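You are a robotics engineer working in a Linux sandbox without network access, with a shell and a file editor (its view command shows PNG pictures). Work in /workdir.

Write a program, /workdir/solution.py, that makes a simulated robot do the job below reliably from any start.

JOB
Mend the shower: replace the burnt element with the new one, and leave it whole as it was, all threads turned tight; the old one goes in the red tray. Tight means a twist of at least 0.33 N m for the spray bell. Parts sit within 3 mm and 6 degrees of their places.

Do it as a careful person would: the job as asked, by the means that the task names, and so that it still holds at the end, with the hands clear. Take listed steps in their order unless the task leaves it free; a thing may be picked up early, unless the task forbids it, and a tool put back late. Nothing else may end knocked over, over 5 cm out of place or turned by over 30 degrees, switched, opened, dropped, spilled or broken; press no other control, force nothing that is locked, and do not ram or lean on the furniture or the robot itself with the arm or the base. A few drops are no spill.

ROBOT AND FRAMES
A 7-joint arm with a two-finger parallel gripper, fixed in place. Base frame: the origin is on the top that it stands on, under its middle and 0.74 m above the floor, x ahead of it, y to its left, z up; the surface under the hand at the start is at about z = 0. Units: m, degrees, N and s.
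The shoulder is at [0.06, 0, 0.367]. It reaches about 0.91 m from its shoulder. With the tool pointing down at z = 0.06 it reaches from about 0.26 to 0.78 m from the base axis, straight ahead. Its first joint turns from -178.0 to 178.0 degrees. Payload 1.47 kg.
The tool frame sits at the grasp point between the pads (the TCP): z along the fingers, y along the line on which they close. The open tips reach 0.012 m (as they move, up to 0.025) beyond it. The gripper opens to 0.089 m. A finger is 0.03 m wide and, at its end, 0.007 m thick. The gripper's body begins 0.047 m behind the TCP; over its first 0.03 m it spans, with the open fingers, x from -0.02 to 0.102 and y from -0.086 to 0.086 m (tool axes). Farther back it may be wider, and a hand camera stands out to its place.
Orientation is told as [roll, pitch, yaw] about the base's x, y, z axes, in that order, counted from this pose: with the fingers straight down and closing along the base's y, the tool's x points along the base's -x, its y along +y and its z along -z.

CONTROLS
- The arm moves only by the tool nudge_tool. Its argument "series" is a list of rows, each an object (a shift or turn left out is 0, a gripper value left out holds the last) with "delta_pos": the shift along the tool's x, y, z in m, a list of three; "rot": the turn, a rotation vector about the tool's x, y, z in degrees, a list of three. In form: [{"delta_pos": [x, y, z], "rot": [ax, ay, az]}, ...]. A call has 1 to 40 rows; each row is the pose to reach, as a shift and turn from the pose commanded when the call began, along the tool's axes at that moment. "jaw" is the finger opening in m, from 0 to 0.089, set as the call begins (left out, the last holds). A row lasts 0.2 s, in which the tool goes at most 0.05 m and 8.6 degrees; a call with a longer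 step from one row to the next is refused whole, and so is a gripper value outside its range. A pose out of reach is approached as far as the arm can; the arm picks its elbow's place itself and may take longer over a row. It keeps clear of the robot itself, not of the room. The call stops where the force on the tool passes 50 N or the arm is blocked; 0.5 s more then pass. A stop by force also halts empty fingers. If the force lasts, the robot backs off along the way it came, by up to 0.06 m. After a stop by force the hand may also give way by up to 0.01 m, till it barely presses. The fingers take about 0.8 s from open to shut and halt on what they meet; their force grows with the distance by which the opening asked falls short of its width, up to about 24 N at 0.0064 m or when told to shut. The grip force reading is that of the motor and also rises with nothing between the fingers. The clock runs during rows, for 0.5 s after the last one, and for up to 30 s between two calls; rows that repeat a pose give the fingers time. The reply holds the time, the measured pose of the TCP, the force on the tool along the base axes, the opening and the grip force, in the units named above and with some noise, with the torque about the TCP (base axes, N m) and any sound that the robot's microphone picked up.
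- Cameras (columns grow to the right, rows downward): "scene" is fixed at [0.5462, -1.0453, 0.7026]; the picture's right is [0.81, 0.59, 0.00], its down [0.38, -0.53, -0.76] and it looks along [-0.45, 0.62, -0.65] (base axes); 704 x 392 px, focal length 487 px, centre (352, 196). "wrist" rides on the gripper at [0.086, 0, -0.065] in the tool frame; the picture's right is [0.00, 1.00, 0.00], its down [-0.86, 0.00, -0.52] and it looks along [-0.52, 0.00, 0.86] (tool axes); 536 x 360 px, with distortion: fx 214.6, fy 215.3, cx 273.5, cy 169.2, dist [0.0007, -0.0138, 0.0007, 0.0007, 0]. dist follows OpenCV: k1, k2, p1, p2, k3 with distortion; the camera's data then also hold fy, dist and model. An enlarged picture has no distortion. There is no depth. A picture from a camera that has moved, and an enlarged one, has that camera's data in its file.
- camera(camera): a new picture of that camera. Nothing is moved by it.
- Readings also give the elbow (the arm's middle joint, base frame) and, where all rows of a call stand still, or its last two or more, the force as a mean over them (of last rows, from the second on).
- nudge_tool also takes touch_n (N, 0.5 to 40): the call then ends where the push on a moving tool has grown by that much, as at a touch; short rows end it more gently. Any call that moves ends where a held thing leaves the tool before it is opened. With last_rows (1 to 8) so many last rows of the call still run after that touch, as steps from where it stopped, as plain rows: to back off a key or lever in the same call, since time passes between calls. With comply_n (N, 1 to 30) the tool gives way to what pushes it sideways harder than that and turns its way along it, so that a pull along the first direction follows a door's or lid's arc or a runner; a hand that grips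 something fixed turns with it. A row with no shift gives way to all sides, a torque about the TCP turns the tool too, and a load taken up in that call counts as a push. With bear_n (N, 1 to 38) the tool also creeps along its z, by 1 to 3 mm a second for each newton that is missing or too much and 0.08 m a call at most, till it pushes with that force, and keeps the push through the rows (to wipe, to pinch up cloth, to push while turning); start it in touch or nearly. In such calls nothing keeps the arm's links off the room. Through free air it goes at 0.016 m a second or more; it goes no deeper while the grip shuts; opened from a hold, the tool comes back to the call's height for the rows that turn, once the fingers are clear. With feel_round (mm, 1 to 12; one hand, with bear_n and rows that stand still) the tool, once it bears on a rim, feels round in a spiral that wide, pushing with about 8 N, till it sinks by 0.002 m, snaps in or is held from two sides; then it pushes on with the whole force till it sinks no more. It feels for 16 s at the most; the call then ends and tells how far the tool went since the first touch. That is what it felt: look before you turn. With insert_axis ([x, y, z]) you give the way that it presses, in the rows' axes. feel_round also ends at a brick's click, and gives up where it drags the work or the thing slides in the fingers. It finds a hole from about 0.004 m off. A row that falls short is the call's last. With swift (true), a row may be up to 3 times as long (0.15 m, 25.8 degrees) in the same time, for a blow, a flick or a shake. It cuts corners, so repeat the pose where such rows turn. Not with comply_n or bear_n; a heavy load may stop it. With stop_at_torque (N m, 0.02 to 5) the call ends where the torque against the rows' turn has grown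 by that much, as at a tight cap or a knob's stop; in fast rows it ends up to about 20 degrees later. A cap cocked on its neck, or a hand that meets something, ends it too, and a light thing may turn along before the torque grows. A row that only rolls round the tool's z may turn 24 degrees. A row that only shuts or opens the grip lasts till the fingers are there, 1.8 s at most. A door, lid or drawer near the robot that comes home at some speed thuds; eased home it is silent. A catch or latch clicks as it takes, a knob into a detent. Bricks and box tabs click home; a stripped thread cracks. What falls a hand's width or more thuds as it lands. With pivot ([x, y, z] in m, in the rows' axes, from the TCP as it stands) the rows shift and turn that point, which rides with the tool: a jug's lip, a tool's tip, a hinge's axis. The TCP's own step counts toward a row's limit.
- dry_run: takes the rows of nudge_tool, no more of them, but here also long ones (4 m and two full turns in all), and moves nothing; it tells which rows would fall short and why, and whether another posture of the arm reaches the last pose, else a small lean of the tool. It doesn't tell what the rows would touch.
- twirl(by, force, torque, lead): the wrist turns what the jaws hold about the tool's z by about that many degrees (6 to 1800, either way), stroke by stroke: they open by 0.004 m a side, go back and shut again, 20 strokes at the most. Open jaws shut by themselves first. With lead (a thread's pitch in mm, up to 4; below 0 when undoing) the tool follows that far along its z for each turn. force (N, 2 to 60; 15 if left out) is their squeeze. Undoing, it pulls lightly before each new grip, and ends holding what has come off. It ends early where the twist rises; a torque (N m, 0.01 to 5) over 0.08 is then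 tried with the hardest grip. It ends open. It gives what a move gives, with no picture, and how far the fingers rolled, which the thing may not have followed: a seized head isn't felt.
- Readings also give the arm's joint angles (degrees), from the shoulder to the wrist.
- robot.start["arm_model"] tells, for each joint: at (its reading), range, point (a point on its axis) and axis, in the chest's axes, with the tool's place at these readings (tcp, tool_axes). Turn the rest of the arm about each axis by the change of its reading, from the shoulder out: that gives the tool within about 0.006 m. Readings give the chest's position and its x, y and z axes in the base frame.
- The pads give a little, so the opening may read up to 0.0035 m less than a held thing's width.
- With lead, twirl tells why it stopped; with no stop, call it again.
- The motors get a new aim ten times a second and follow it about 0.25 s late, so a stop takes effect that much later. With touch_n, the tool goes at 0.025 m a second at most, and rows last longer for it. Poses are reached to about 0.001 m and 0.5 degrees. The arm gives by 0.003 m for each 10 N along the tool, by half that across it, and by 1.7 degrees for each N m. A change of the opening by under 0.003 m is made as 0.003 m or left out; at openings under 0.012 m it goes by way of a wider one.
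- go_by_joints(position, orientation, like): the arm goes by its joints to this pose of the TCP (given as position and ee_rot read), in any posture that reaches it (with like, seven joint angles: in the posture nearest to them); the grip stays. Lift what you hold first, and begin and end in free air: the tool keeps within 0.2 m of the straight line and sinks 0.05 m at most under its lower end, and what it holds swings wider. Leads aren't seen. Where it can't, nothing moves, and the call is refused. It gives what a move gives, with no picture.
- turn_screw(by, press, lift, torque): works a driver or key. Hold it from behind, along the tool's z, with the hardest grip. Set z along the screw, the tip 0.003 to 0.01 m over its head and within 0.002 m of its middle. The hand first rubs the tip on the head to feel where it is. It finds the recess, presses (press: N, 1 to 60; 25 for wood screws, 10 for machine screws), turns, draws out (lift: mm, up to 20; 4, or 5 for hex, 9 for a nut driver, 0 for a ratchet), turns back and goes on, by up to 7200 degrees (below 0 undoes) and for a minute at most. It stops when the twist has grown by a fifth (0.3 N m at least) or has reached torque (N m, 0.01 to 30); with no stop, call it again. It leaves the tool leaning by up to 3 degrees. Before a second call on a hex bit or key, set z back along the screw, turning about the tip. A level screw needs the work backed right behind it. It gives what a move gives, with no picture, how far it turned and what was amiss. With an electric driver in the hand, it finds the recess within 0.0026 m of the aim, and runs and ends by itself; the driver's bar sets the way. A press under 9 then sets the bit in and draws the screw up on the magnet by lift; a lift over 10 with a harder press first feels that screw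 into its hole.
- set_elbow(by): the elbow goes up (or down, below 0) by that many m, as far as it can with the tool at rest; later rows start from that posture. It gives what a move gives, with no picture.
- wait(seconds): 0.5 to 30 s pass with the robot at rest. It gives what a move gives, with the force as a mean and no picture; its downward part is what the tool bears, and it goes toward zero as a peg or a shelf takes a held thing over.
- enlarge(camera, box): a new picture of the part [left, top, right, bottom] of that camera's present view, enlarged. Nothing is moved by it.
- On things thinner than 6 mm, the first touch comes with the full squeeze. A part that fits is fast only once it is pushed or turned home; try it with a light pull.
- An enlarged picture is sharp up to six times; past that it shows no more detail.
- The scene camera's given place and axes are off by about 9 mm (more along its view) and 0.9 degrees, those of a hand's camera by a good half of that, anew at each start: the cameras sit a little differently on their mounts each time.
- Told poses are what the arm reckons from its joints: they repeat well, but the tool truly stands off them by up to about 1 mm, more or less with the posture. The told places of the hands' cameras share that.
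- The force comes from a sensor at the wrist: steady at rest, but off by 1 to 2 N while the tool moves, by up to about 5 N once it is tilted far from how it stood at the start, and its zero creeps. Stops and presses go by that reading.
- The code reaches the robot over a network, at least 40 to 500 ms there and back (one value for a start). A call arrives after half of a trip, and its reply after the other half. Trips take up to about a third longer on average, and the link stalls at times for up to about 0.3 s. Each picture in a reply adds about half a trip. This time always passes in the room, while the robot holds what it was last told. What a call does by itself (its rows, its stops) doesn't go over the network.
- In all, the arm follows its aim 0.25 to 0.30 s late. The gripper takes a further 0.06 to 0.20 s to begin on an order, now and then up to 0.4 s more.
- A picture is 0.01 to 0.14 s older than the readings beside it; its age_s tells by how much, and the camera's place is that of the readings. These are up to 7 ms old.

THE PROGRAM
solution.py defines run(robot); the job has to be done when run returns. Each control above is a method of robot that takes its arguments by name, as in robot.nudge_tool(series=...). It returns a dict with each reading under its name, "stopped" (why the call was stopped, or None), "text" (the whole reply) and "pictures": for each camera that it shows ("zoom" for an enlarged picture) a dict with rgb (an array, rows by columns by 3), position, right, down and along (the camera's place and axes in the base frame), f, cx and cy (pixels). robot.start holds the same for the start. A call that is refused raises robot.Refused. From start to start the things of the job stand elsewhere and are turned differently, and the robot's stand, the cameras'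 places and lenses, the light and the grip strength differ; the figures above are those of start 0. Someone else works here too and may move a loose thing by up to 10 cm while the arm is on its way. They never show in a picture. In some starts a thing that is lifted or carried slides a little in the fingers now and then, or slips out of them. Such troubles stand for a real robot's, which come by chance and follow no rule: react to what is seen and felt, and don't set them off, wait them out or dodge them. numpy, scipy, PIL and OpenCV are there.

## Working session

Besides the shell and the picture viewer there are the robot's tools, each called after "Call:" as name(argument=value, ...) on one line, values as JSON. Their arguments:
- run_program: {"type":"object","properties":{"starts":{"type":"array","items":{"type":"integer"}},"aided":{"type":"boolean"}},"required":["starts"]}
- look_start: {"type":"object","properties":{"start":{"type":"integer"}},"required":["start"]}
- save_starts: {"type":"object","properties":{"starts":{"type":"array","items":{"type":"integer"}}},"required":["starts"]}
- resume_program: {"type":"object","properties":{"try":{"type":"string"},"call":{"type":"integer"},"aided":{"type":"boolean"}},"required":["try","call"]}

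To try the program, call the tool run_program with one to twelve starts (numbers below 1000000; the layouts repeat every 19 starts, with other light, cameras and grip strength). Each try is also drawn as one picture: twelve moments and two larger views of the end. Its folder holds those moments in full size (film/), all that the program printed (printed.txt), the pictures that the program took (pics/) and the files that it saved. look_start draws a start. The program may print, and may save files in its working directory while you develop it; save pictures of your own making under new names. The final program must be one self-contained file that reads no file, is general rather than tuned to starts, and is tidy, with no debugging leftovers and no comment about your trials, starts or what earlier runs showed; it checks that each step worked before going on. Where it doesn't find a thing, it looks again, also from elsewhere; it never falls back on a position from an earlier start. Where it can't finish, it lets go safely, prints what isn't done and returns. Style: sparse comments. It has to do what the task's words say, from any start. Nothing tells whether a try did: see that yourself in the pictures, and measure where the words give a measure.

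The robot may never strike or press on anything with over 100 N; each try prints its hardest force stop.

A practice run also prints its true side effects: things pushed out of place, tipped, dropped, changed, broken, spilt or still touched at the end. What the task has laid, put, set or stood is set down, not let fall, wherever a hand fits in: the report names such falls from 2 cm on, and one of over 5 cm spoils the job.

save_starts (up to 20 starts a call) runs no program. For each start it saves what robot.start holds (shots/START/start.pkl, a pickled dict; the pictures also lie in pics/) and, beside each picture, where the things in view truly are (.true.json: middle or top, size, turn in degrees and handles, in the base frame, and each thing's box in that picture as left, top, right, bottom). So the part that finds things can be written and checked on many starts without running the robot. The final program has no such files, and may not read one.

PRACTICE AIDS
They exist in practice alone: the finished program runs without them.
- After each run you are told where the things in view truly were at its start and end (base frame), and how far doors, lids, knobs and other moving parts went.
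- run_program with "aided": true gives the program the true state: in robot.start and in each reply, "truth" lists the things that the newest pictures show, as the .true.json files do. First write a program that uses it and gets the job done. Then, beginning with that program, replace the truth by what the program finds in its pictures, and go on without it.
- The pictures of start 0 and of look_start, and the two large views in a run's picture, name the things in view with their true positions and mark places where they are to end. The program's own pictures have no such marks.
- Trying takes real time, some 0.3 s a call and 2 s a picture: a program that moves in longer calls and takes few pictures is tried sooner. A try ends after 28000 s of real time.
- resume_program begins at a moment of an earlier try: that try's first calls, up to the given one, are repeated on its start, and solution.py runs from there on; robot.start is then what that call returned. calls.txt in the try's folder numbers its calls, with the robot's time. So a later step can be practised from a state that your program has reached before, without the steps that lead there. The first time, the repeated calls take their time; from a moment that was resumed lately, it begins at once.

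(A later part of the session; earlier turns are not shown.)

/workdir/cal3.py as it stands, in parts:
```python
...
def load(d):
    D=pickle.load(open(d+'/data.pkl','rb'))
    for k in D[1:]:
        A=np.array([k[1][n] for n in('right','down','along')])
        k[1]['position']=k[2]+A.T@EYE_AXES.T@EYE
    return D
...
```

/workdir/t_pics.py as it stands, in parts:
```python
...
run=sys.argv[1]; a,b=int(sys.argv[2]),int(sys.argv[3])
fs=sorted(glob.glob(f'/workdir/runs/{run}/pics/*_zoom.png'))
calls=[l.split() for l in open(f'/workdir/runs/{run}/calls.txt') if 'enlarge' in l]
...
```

View /workdir/v/a.png

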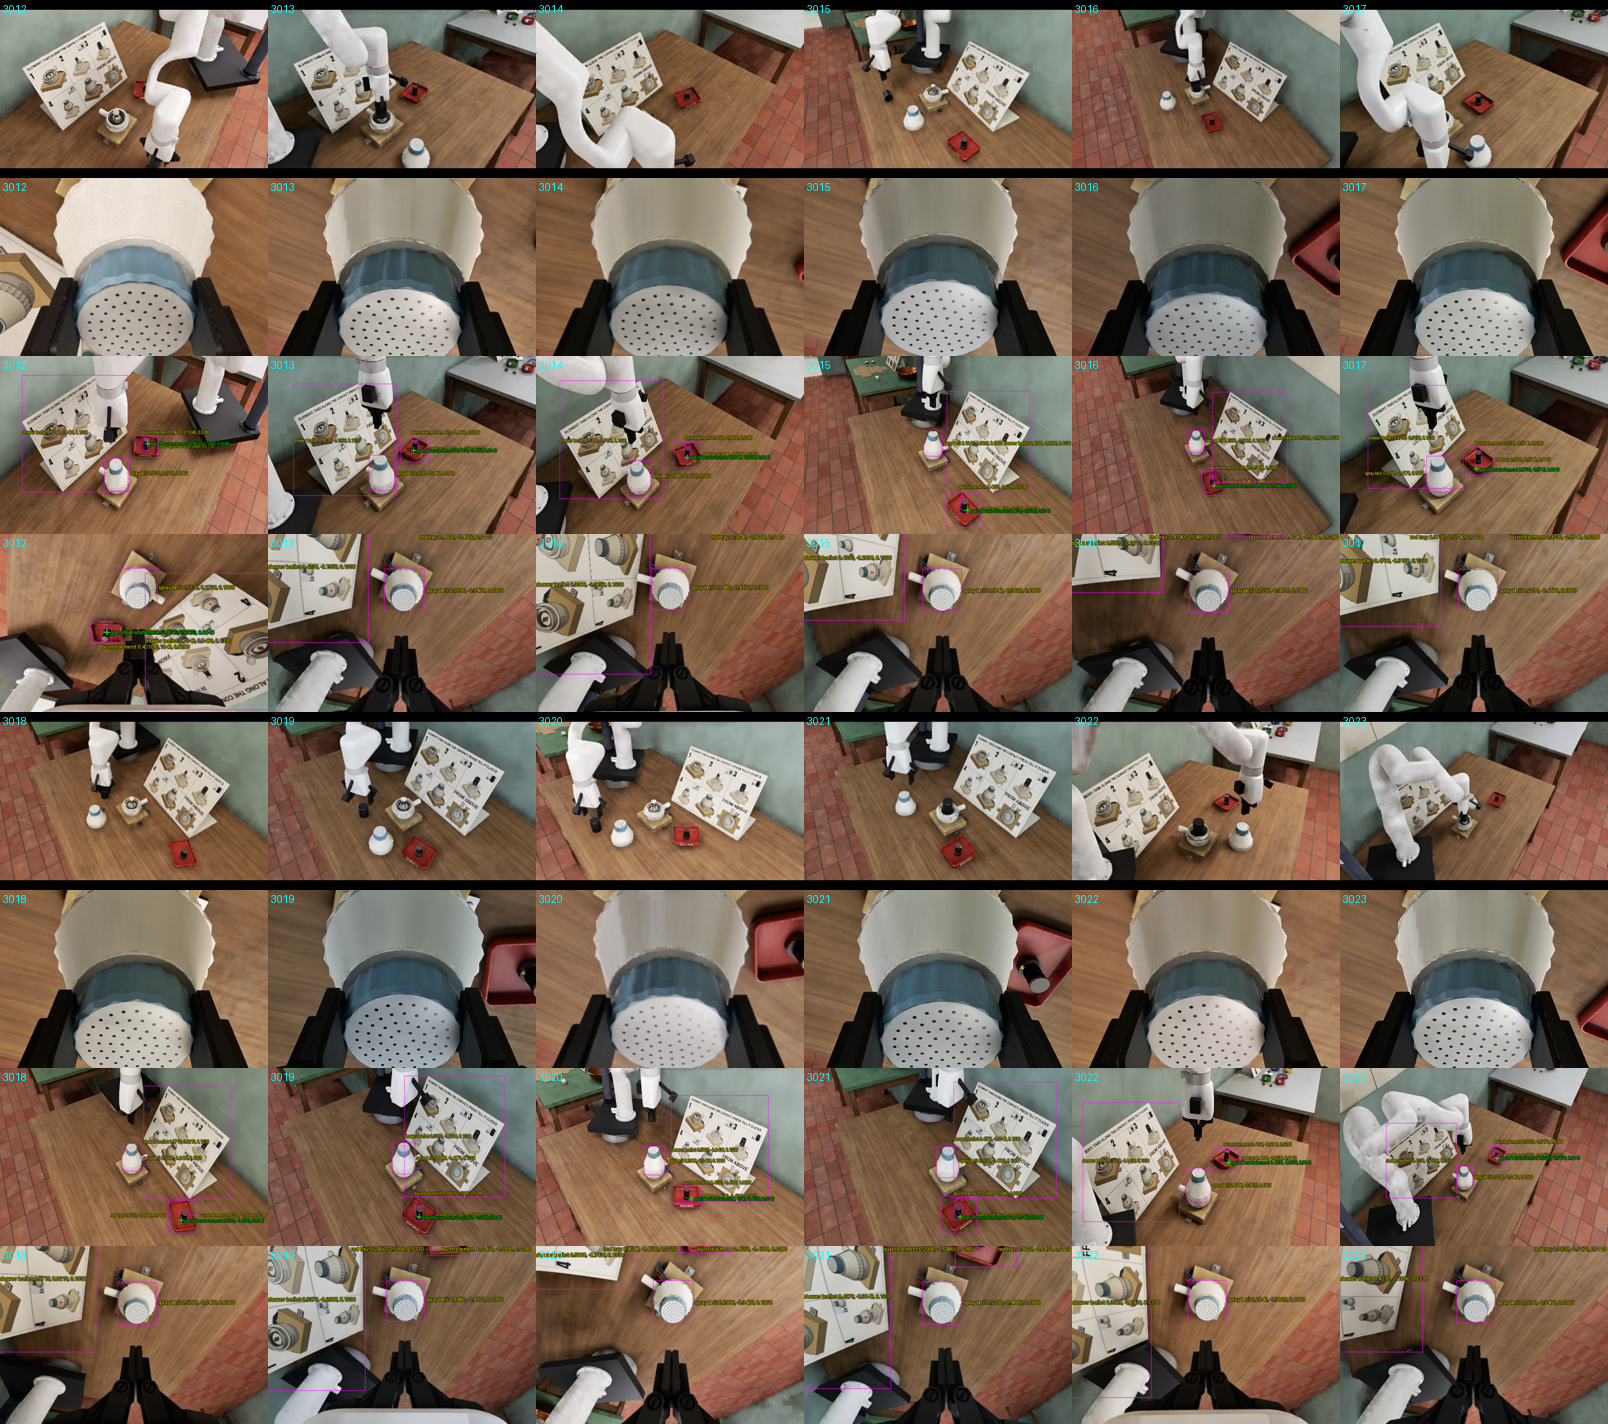

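Call:
run_program(starts=[3024,3025,3026,3027,3028,3029,3030,3031,3032,3033,3034,3035])

```text
start 3024: the program ran to its end; ended at 569 s after 258 calls; force stops 0; side effects: none; picture: runs/040_start3024/film.png
truly, at the start (base frame, m): new element middle [0.4, -0.458, 0.015], turned -123.0 degrees; spray bell middle [0.29, -0.346, 0.105], turned -45.0 degrees; scrap tray top [0.468, -0.585, 0.004], turned -14.0 degrees; shower leaflet middle [0.413, -0.154, 0.133], turned -53.0 degrees
truly, at the end (base frame, m): spray bell middle [0.29, -0.346, 0.106], turned 160.0 degrees; burnt element middle [0.47, -0.589, 0.028], turned -45.0 degrees; scrap tray top [0.468, -0.585, 0.004], turned -14.0 degrees; shower leaflet middle [0.413, -0.154, 0.133], turned -53.0 degrees; red tray middle [0.468, -0.585, 0.011], turned -14.0 degrees
Setback: the spray bell slipped out of the fingers.
The shower is mended, with the spray bell tight at 0.50 N m.

start 3025: the program ran to its end; ended at 566 s after 255 calls; force stops 0; side effects: none; picture: runs/040_start3025/film.png
truly, at the start (base frame, m): new element middle [0.348, -0.537, 0.015], turned -110.0 degrees; spray bell middle [0.184, -0.452, 0.105], turned -45.0 degrees; scrap tray top [0.265, -0.631, 0.004], turned -26.0 degrees
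truly, at the end (base frame, m): spray bell middle [0.184, -0.452, 0.106], turned -139.0 degrees; burnt element middle [0.264, -0.631, 0.028], turned -45.0 degrees; scrap tray top [0.265, -0.631, 0.004], turned -26.0 degrees; shower leaflet middle [0.357, -0.264, 0.133], turned -61.0 degrees; red tray middle [0.265, -0.631, 0.011], turned -26.0 degrees
Setback: the cover is no longer where it was seen.
The shower is mended, with the spray bell tight at 0.48 N m.

start 3026: the program ran to its end; ended at 530 s after 248 calls; force stops 0; side effects: none; picture: runs/040_start3026/film.png
truly, at the start (base frame, m): new element middle [0.365, -0.444, 0.015], turned 33.0 degrees; spray bell middle [0.219, -0.417, 0.105], turned -45.0 degrees; scrap tray top [0.25, -0.668, 0.004], turned 6.0 degrees; shower leaflet middle [0.417, -0.216, 0.133], turned -49.0 degrees
truly, at the end (base frame, m): spray bell middle [0.219, -0.417, 0.106], turned -136.0 degrees; burnt element middle [0.251, -0.669, 0.028], turned -45.0 degrees; scrap tray top [0.25, -0.668, 0.004], turned 6.0 degrees; shower leaflet middle [0.417, -0.216, 0.133], turned -49.0 degrees; red tray middle [0.25, -0.668, 0.011], turned 6.0 degrees
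The shower is mended, with the spray bell tight at 0.48 N m.

start 3027: the program ran to its end; ended at 541 s after 249 calls; force stops 0; side effects: none; picture: runs/040_start3027/film.png
truly, at the start (base frame, m): new element middle [0.402, -0.449, 0.015], turned -74.0 degrees; spray bell middle [0.29, -0.417, 0.105], turned -45.0 degrees; scrap tray top [0.458, -0.57, 0.004], turned 157.0 degrees
truly, at the end (base frame, m): spray bell middle [0.29, -0.417, 0.106], turned -136.0 degrees; burnt element middle [0.459, -0.572, 0.028], turned -48.0 degrees; scrap tray top [0.458, -0.57, 0.004], turned 157.0 degrees; shower leaflet middle [0.544, -0.327, 0.133], turned -35.0 degrees; red tray middle [0.458, -0.57, 0.011], turned 157.0 degrees
The shower is mended, with the spray bell tight at 0.50 N m.

start 3028: the program ran to its end; ended at 590 s after 282 calls; force stops 0; side effects: none; picture: runs/040_start3028/film.png
truly, at the start (base frame, m): new element middle [0.419, -0.535, 0.015], turned 103.0 degrees; spray bell middle [0.29, -0.488, 0.105], turned -45.0 degrees; scrap tray top [0.594, -0.615, 0.004], turned -52.0 degrees; shower leaflet middle [0.452, -0.289, 0.133], turned -61.0 degrees
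truly, at the end (base frame, m): spray bell middle [0.29, -0.488, 0.106], turned -98.0 degrees; burnt element middle [0.567, -0.607, 0.019], turned 87.0 degrees; scrap tray top [0.593, -0.615, 0.004], turned -52.0 degrees; shower leaflet middle [0.452, -0.289, 0.133], turned -61.0 degrees; red tray middle [0.593, -0.615, 0.011], turned -52.0 degrees
Setback: the new element slipped out of the fingers.
Setback: the spray bell slipped out of the fingers.
The shower is mended, with the spray bell tight at 0.49 N m.

start 3029: the program ran to its end; ended at 586 s after 250 calls; force stops 0; side effects: none; picture: runs/040_start3029/film.png
truly, at the start (base frame, m): new element middle [0.731, -0.331, 0.015], turned -2.0 degrees; spray bell middle [0.45, -0.24, 0.105], turned 0.0 degrees; scrap tray top [0.723, -0.224, 0.004], turned -18.0 degrees
truly, at the end (base frame, m): spray bell middle [0.45, -0.24, 0.106], turned -94.0 degrees; burnt element middle [0.724, -0.224, 0.028], turned 0.0 degrees; scrap tray top [0.723, -0.224, 0.004], turned -18.0 degrees; shower leaflet middle [0.542, 0.033, 0.133], turned 16.0 degrees; red tray middle [0.723, -0.224, 0.011], turned -18.0 degrees
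The shower is mended, with the spray bell tight at 0.50 N m.

start 3030: the program ran to its end; ended at 551 s after 252 calls; force stops 0; side effects: none; picture: runs/040_start3030/film.png
truly, at the start (base frame, m): new element middle [0.222, -0.548, 0.015], turned -123.0 degrees; spray bell middle [0.29, -0.417, 0.105], turned -45.0 degrees; scrap tray top [0.381, -0.621, 0.004], turned -85.0 degrees; shower leaflet middle [0.474, -0.23, 0.133], turned -42.0 degrees
truly, at the end (base frame, m): spray bell middle [0.29, -0.417, 0.106], turned -127.0 degrees; burnt element middle [0.383, -0.621, 0.028], turned -46.0 degrees; scrap tray top [0.381, -0.621, 0.004], turned -85.0 degrees; shower leaflet middle [0.474, -0.23, 0.133], turned -42.0 degrees; red tray middle [0.381, -0.621, 0.011], turned -85.0 degrees
The shower is mended, with the spray bell tight at 0.50 N m.

start 3031: the program ran to its end; ended at 543 s after 260 calls; force stops 0; side effects: none; picture: runs/040_start3031/film.png
truly, at the start (base frame, m): new element middle [0.526, 0.347, 0.015], turned 17.0 degrees; spray bell middle [0.573, 0.276, 0.105], turned -135.0 degrees; scrap tray top [0.401, 0.106, 0.004], turned 164.0 degrees; red tray middle [0.401, 0.106, 0.011], turned 164.0 degrees
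truly, at the end (base frame, m): spray bell middle [0.573, 0.276, 0.106], turned 26.0 degrees; burnt element middle [0.405, 0.105, 0.028], turned -135.0 degrees; scrap tray top [0.401, 0.106, 0.004], turned 164.0 degrees; shower leaflet middle [0.704, 0.048, 0.133], turned -143.0 degrees; red tray middle [0.401, 0.106, 0.011], turned 164.0 degrees
The shower is mended, with the spray bell tight at 0.51 N m.

start 3032: the program ran to its end; ended at 602 s after 341 calls; force stops 0; side effects: shower bell on the floor; picture: runs/040_start3032/film.png
truly, at the start (base frame, m): new element middle [0.284, -0.458, 0.015], turned -135.0 degrees; spray bell middle [0.219, -0.346, 0.105], turned -45.0 degrees; scrap tray top [0.442, -0.494, 0.004], turned -36.0 degrees
truly, at the end (base frame, m): heating chamber cover middle [0.219, -0.347, 0.09], turned -38.0 degrees; burnt element middle [0.441, -0.496, 0.028], turned -45.0 degrees; scrap tray top [0.442, -0.494, 0.004], turned -36.0 degrees
Setback: the spray bell slipped out of the fingers.
Setback: the spray bell isn't found.
Setback: the spray bell isn't found.
Setback: the spray bell isn't found.
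Setback: the spray bell isn't found.
Setback: the spray bell isn't found.
Setback: the spray bell isn't found.
Setback: the spray bell isn't found.
Setback: the spray bell isn't found.
Setback: the spray bell isn't found.
Stopped: the spray bell isn't found. Not done: screw the spray bell on tight.

start 3033: the program ran to its end; ended at 475 s after 247 calls; force stops 0; side effects: none; picture: runs/040_start3033/film.png
truly, at the start (base frame, m): new element middle [0.084, -0.481, 0.015], turned -85.0 degrees; spray bell middle [0.149, -0.417, 0.105], turned -45.0 degrees; scrap tray top [0.304, -0.66, 0.004], turned -71.0 degrees; shower leaflet middle [0.33, -0.315, 0.133], turned -46.0 degrees
truly, at the end (base frame, m): spray bell middle [0.149, -0.417, 0.106], turned -129.0 degrees; burnt element middle [0.306, -0.659, 0.028], turned -45.0 degrees; scrap tray top [0.304, -0.66, 0.004], turned -71.0 degrees; shower leaflet middle [0.33, -0.315, 0.133], turned -46.0 degrees; red tray middle [0.304, -0.66, 0.011], turned -71.0 degrees
The shower is mended, with the spray bell tight at 0.48 N m.

start 3034: the program ran to its end; ended at 493 s after 247 calls; force stops 0; side effects: none; picture: runs/040_start3034/film.png
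truly, at the start (base frame, m): new element middle [0.302, -0.571, 0.015], turned 149.0 degrees; spray bell middle [0.184, -0.382, 0.105], turned -45.0 degrees; scrap tray top [0.403, -0.628, 0.004], turned -36.0 degrees
truly, at the end (base frame, m): spray bell middle [0.184, -0.382, 0.106], turned 155.0 degrees; burnt element middle [0.405, -0.63, 0.028], turned -41.0 degrees; scrap tray top [0.403, -0.628, 0.004], turned -36.0 degrees; shower leaflet middle [0.439, -0.289, 0.133], turned -44.0 degrees; red tray middle [0.403, -0.628, 0.011], turned -36.0 degrees
The shower is mended, with the spray bell tight at 0.48 N m.

start 3035: the program ran to its end; ended at 501 s after 255 calls; force stops 0; side effects: none; picture: runs/040_start3035/film.png
truly, at the start (base frame, m): new element middle [0.277, -0.517, 0.015], turned 26.0 degrees; spray bell middle [0.255, -0.382, 0.105], turned -45.0 degrees; scrap tray top [0.414, -0.547, 0.004], turned -54.0 degrees
truly, at the end (base frame, m): spray bell middle [0.255, -0.382, 0.106], turned -132.0 degrees; burnt element middle [0.413, -0.548, 0.028], turned -45.0 degrees; scrap tray top [0.414, -0.547, 0.004], turned -54.0 degrees; red tray middle [0.414, -0.547, 0.011], turned -54.0 degrees; shower leaflet middle [0.552, -0.261, 0.133], turned -29.0 degrees
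Setback: the new element is no longer where it was seen.
The shower is mended, with the spray bell tight at 0.49 N m.
```

View /workdir/runs/040_start3032/film.png

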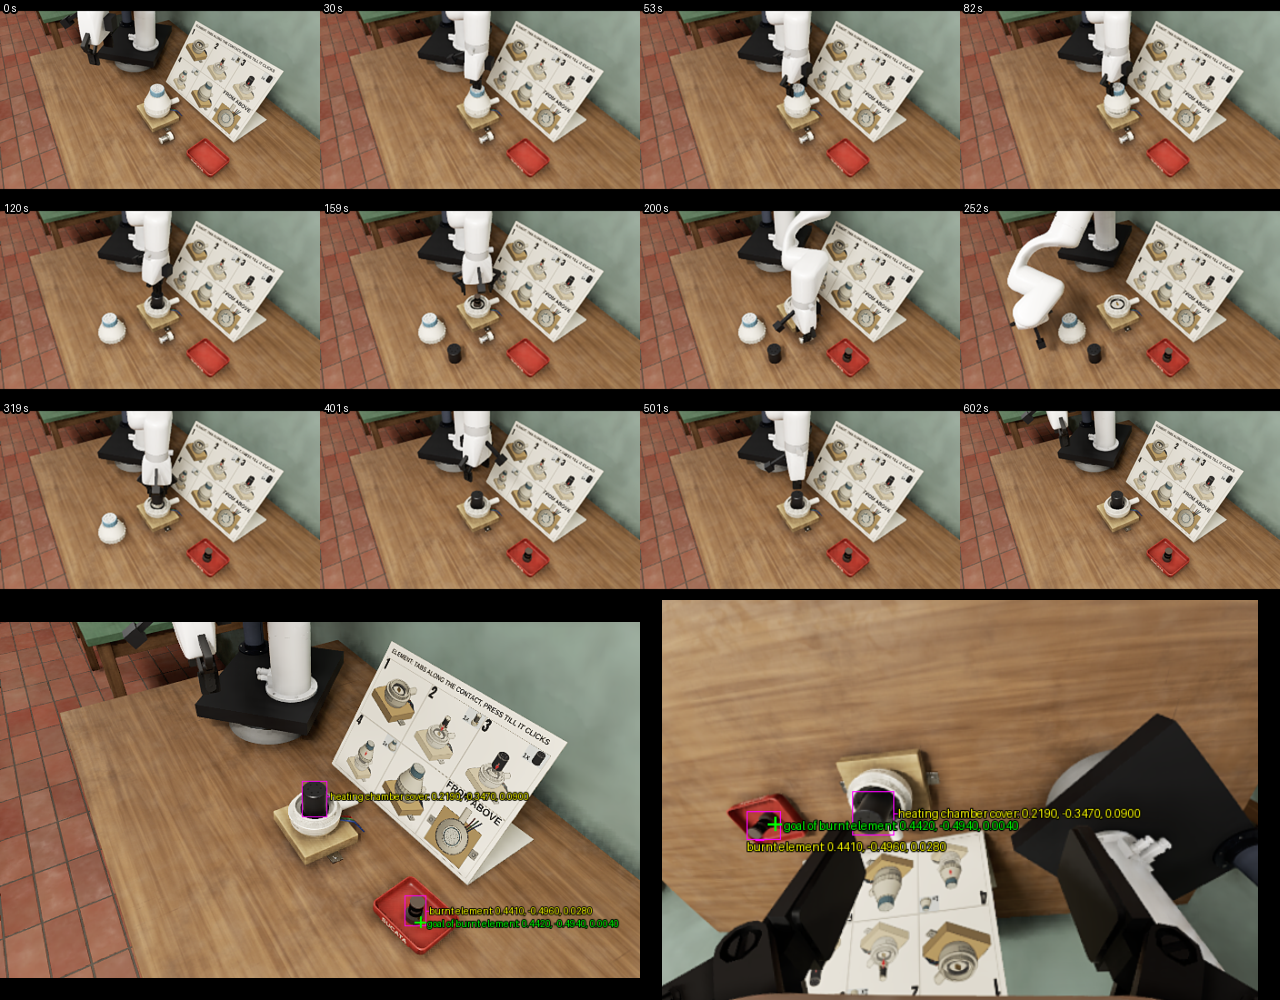

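```bash
cd /workdir; sed -n 172,215p runs/040_start3032/calls.txt | awk '{printf "%s:%s:%s ", $1,$2,substr($4,1,3)}'; echo; ls runs/040_start3032/pics | grep png | sed 's/_zoom.png//' | tr '\n' ' '; echo; ls runs/040_start3028/pics | grep png | sed 's/_zoom.png//' | tr '\n' ' '; ls runs/040_start3028/film
```

```text
172:307.9:nud 173:309.6:nud 174:311.0:nud 175:314.2:nud 176:314.3:enl 177:318.5:nud 178:320.6:nud 179:321.8:nud 180:323.1:nud 181:324.3:nud 182:326.0:nud 183:327.2:nud 184:328.8:nud 185:330.0:nud 186:331.5:nud 187:333.8:nud 188:334.8:nud 189:337.4:nud 190:338.9:nud 191:339.0:enl 192:339.3:enl 193:341.2:nud 194:341.2:enl 195:342.8:nud 196:343.8:nud 197:345.9:nud 198:347.9:nud 199:349.2:nud 200:351.2:nud 201:352.4:nud 202:354.4:nud 203:356.1:nud 204:356.2:enl 205:358.0:nud 206:358.1:enl 207:360.9:nud 208:361.0:enl 209:364.6:nud 210:364.6:enl 211:368.0:nud 212:368.1:enl 213:369.3:nud 214:373.1:nud 215:374.7:nud 
000_scene.png 000_wrist.png 003 005 006 009 010 012 013 016 018 021 075 095 098 113 119 122 125 126 128 141 145 146 148 162 165 166 168 176 197 198 200 207 224 225 227 238 240 242 244 246 255 257 259 261 263 272 274 276 279 281 289 291 294 296 298 307 309 311 313 315 324 326 328 330 332 341 343 345 347 349 358 360 362 364 366 375 377 379 381 383 
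000_scene.png 000_wrist.png 003 005 006 009 010 013 014 016 019 021 076 096 100 115 117 123 127 128 130 132 133 136 147 150 151 154 166 167 170 183 186 187 190 198 221 222 224 232 244 245 247 258 259 261 269 00_0s.png
01_30s.png
02_60s.png
03_92s.png
04_124s.png
05_164s.png
06_194s.png
07_249s.png
08_309s.png
09_384s.png
10_475s.png
11_590s.png
```

```bash
cd /workdir && python3 - <<'EOF'
from PIL import Image, ImageDraw
import json
W,H=400,268
L=[('3032',n) for n in (224,225,227,238,240,242,244,246)]+[('3028',n) for n in (115,117,123,127)]
im=Image.new('RGB',(W*4,H*3))
for i,(s,n) in enumerate(L):
    f=f'runs/040_start{s}/pics/{n:03d}_zoom'
    p=Image.open(f+'.png').convert('RGB').resize((W,H)); ImageDraw.Draw(p).text((4,4),f'{s} {n}',fill='yellow'); im.paste(p,(i%4*W,i//4*H)); print(s,n,json.load(open(f+'.json'))['position'])
im.save('v/a.png')
EOF
```

```text
3032 224 [0.0832, -0.5682, 0.2366]
3032 225 [0.0832, -0.5682, 0.2366]
3032 227 [0.0828, -0.5686, 0.2061]
3032 238 [0.1058, -0.549, 0.2965]
3032 240 [0.1055, -0.5491, 0.3872]
3032 242 [0.1223, -0.7486, 0.3439]
3032 244 [0.307, -0.4237, 0.3442]
3032 246 [-0.1142, -0.4582, 0.3449]
3028 115 [0.5906, -0.6518, 0.1979]
3028 117 [0.609, -0.6226, 0.2028]
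3028 123 [0.5772, -0.6126, 0.1949]
3028 127 [0.5296, -0.6287, 0.2242]
```

View /workdir/v/a.png

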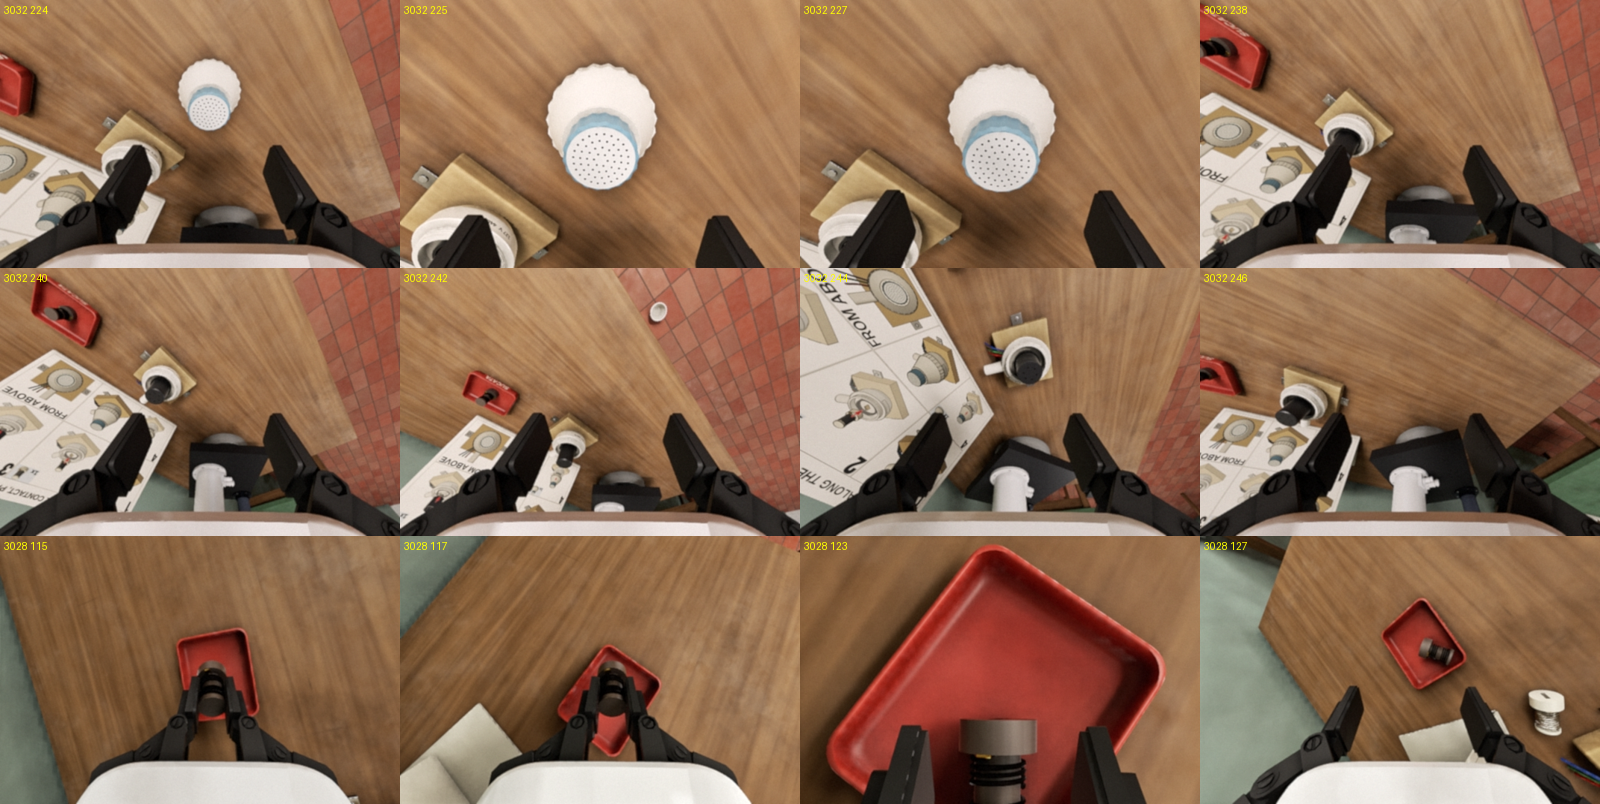

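```bash
cd /workdir && cmp solution.py runs/040_start3035/solution.py && cmp solution.py runs/039_start3012/solution.py && echo same; grep -c "slipped" runs/039_*/printed.txt runs/040_*/printed.txt | grep -v ":0"; cat runs/039_*/printed.txt runs/040_*/printed.txt | grep -o "tight at [0-9.]*" | sort | uniq -c
```

```text
same
runs/039_start3014/printed.txt:2
runs/039_start3015/printed.txt:2
runs/039_start3023/printed.txt:1
runs/040_start3024/printed.txt:1
runs/040_start3028/printed.txt:2
runs/040_start3032/printed.txt:1
      1 tight at 0.47
      6 tight at 0.48
      8 tight at 0.49
      6 tight at 0.50
      2 tight at 0.51
```

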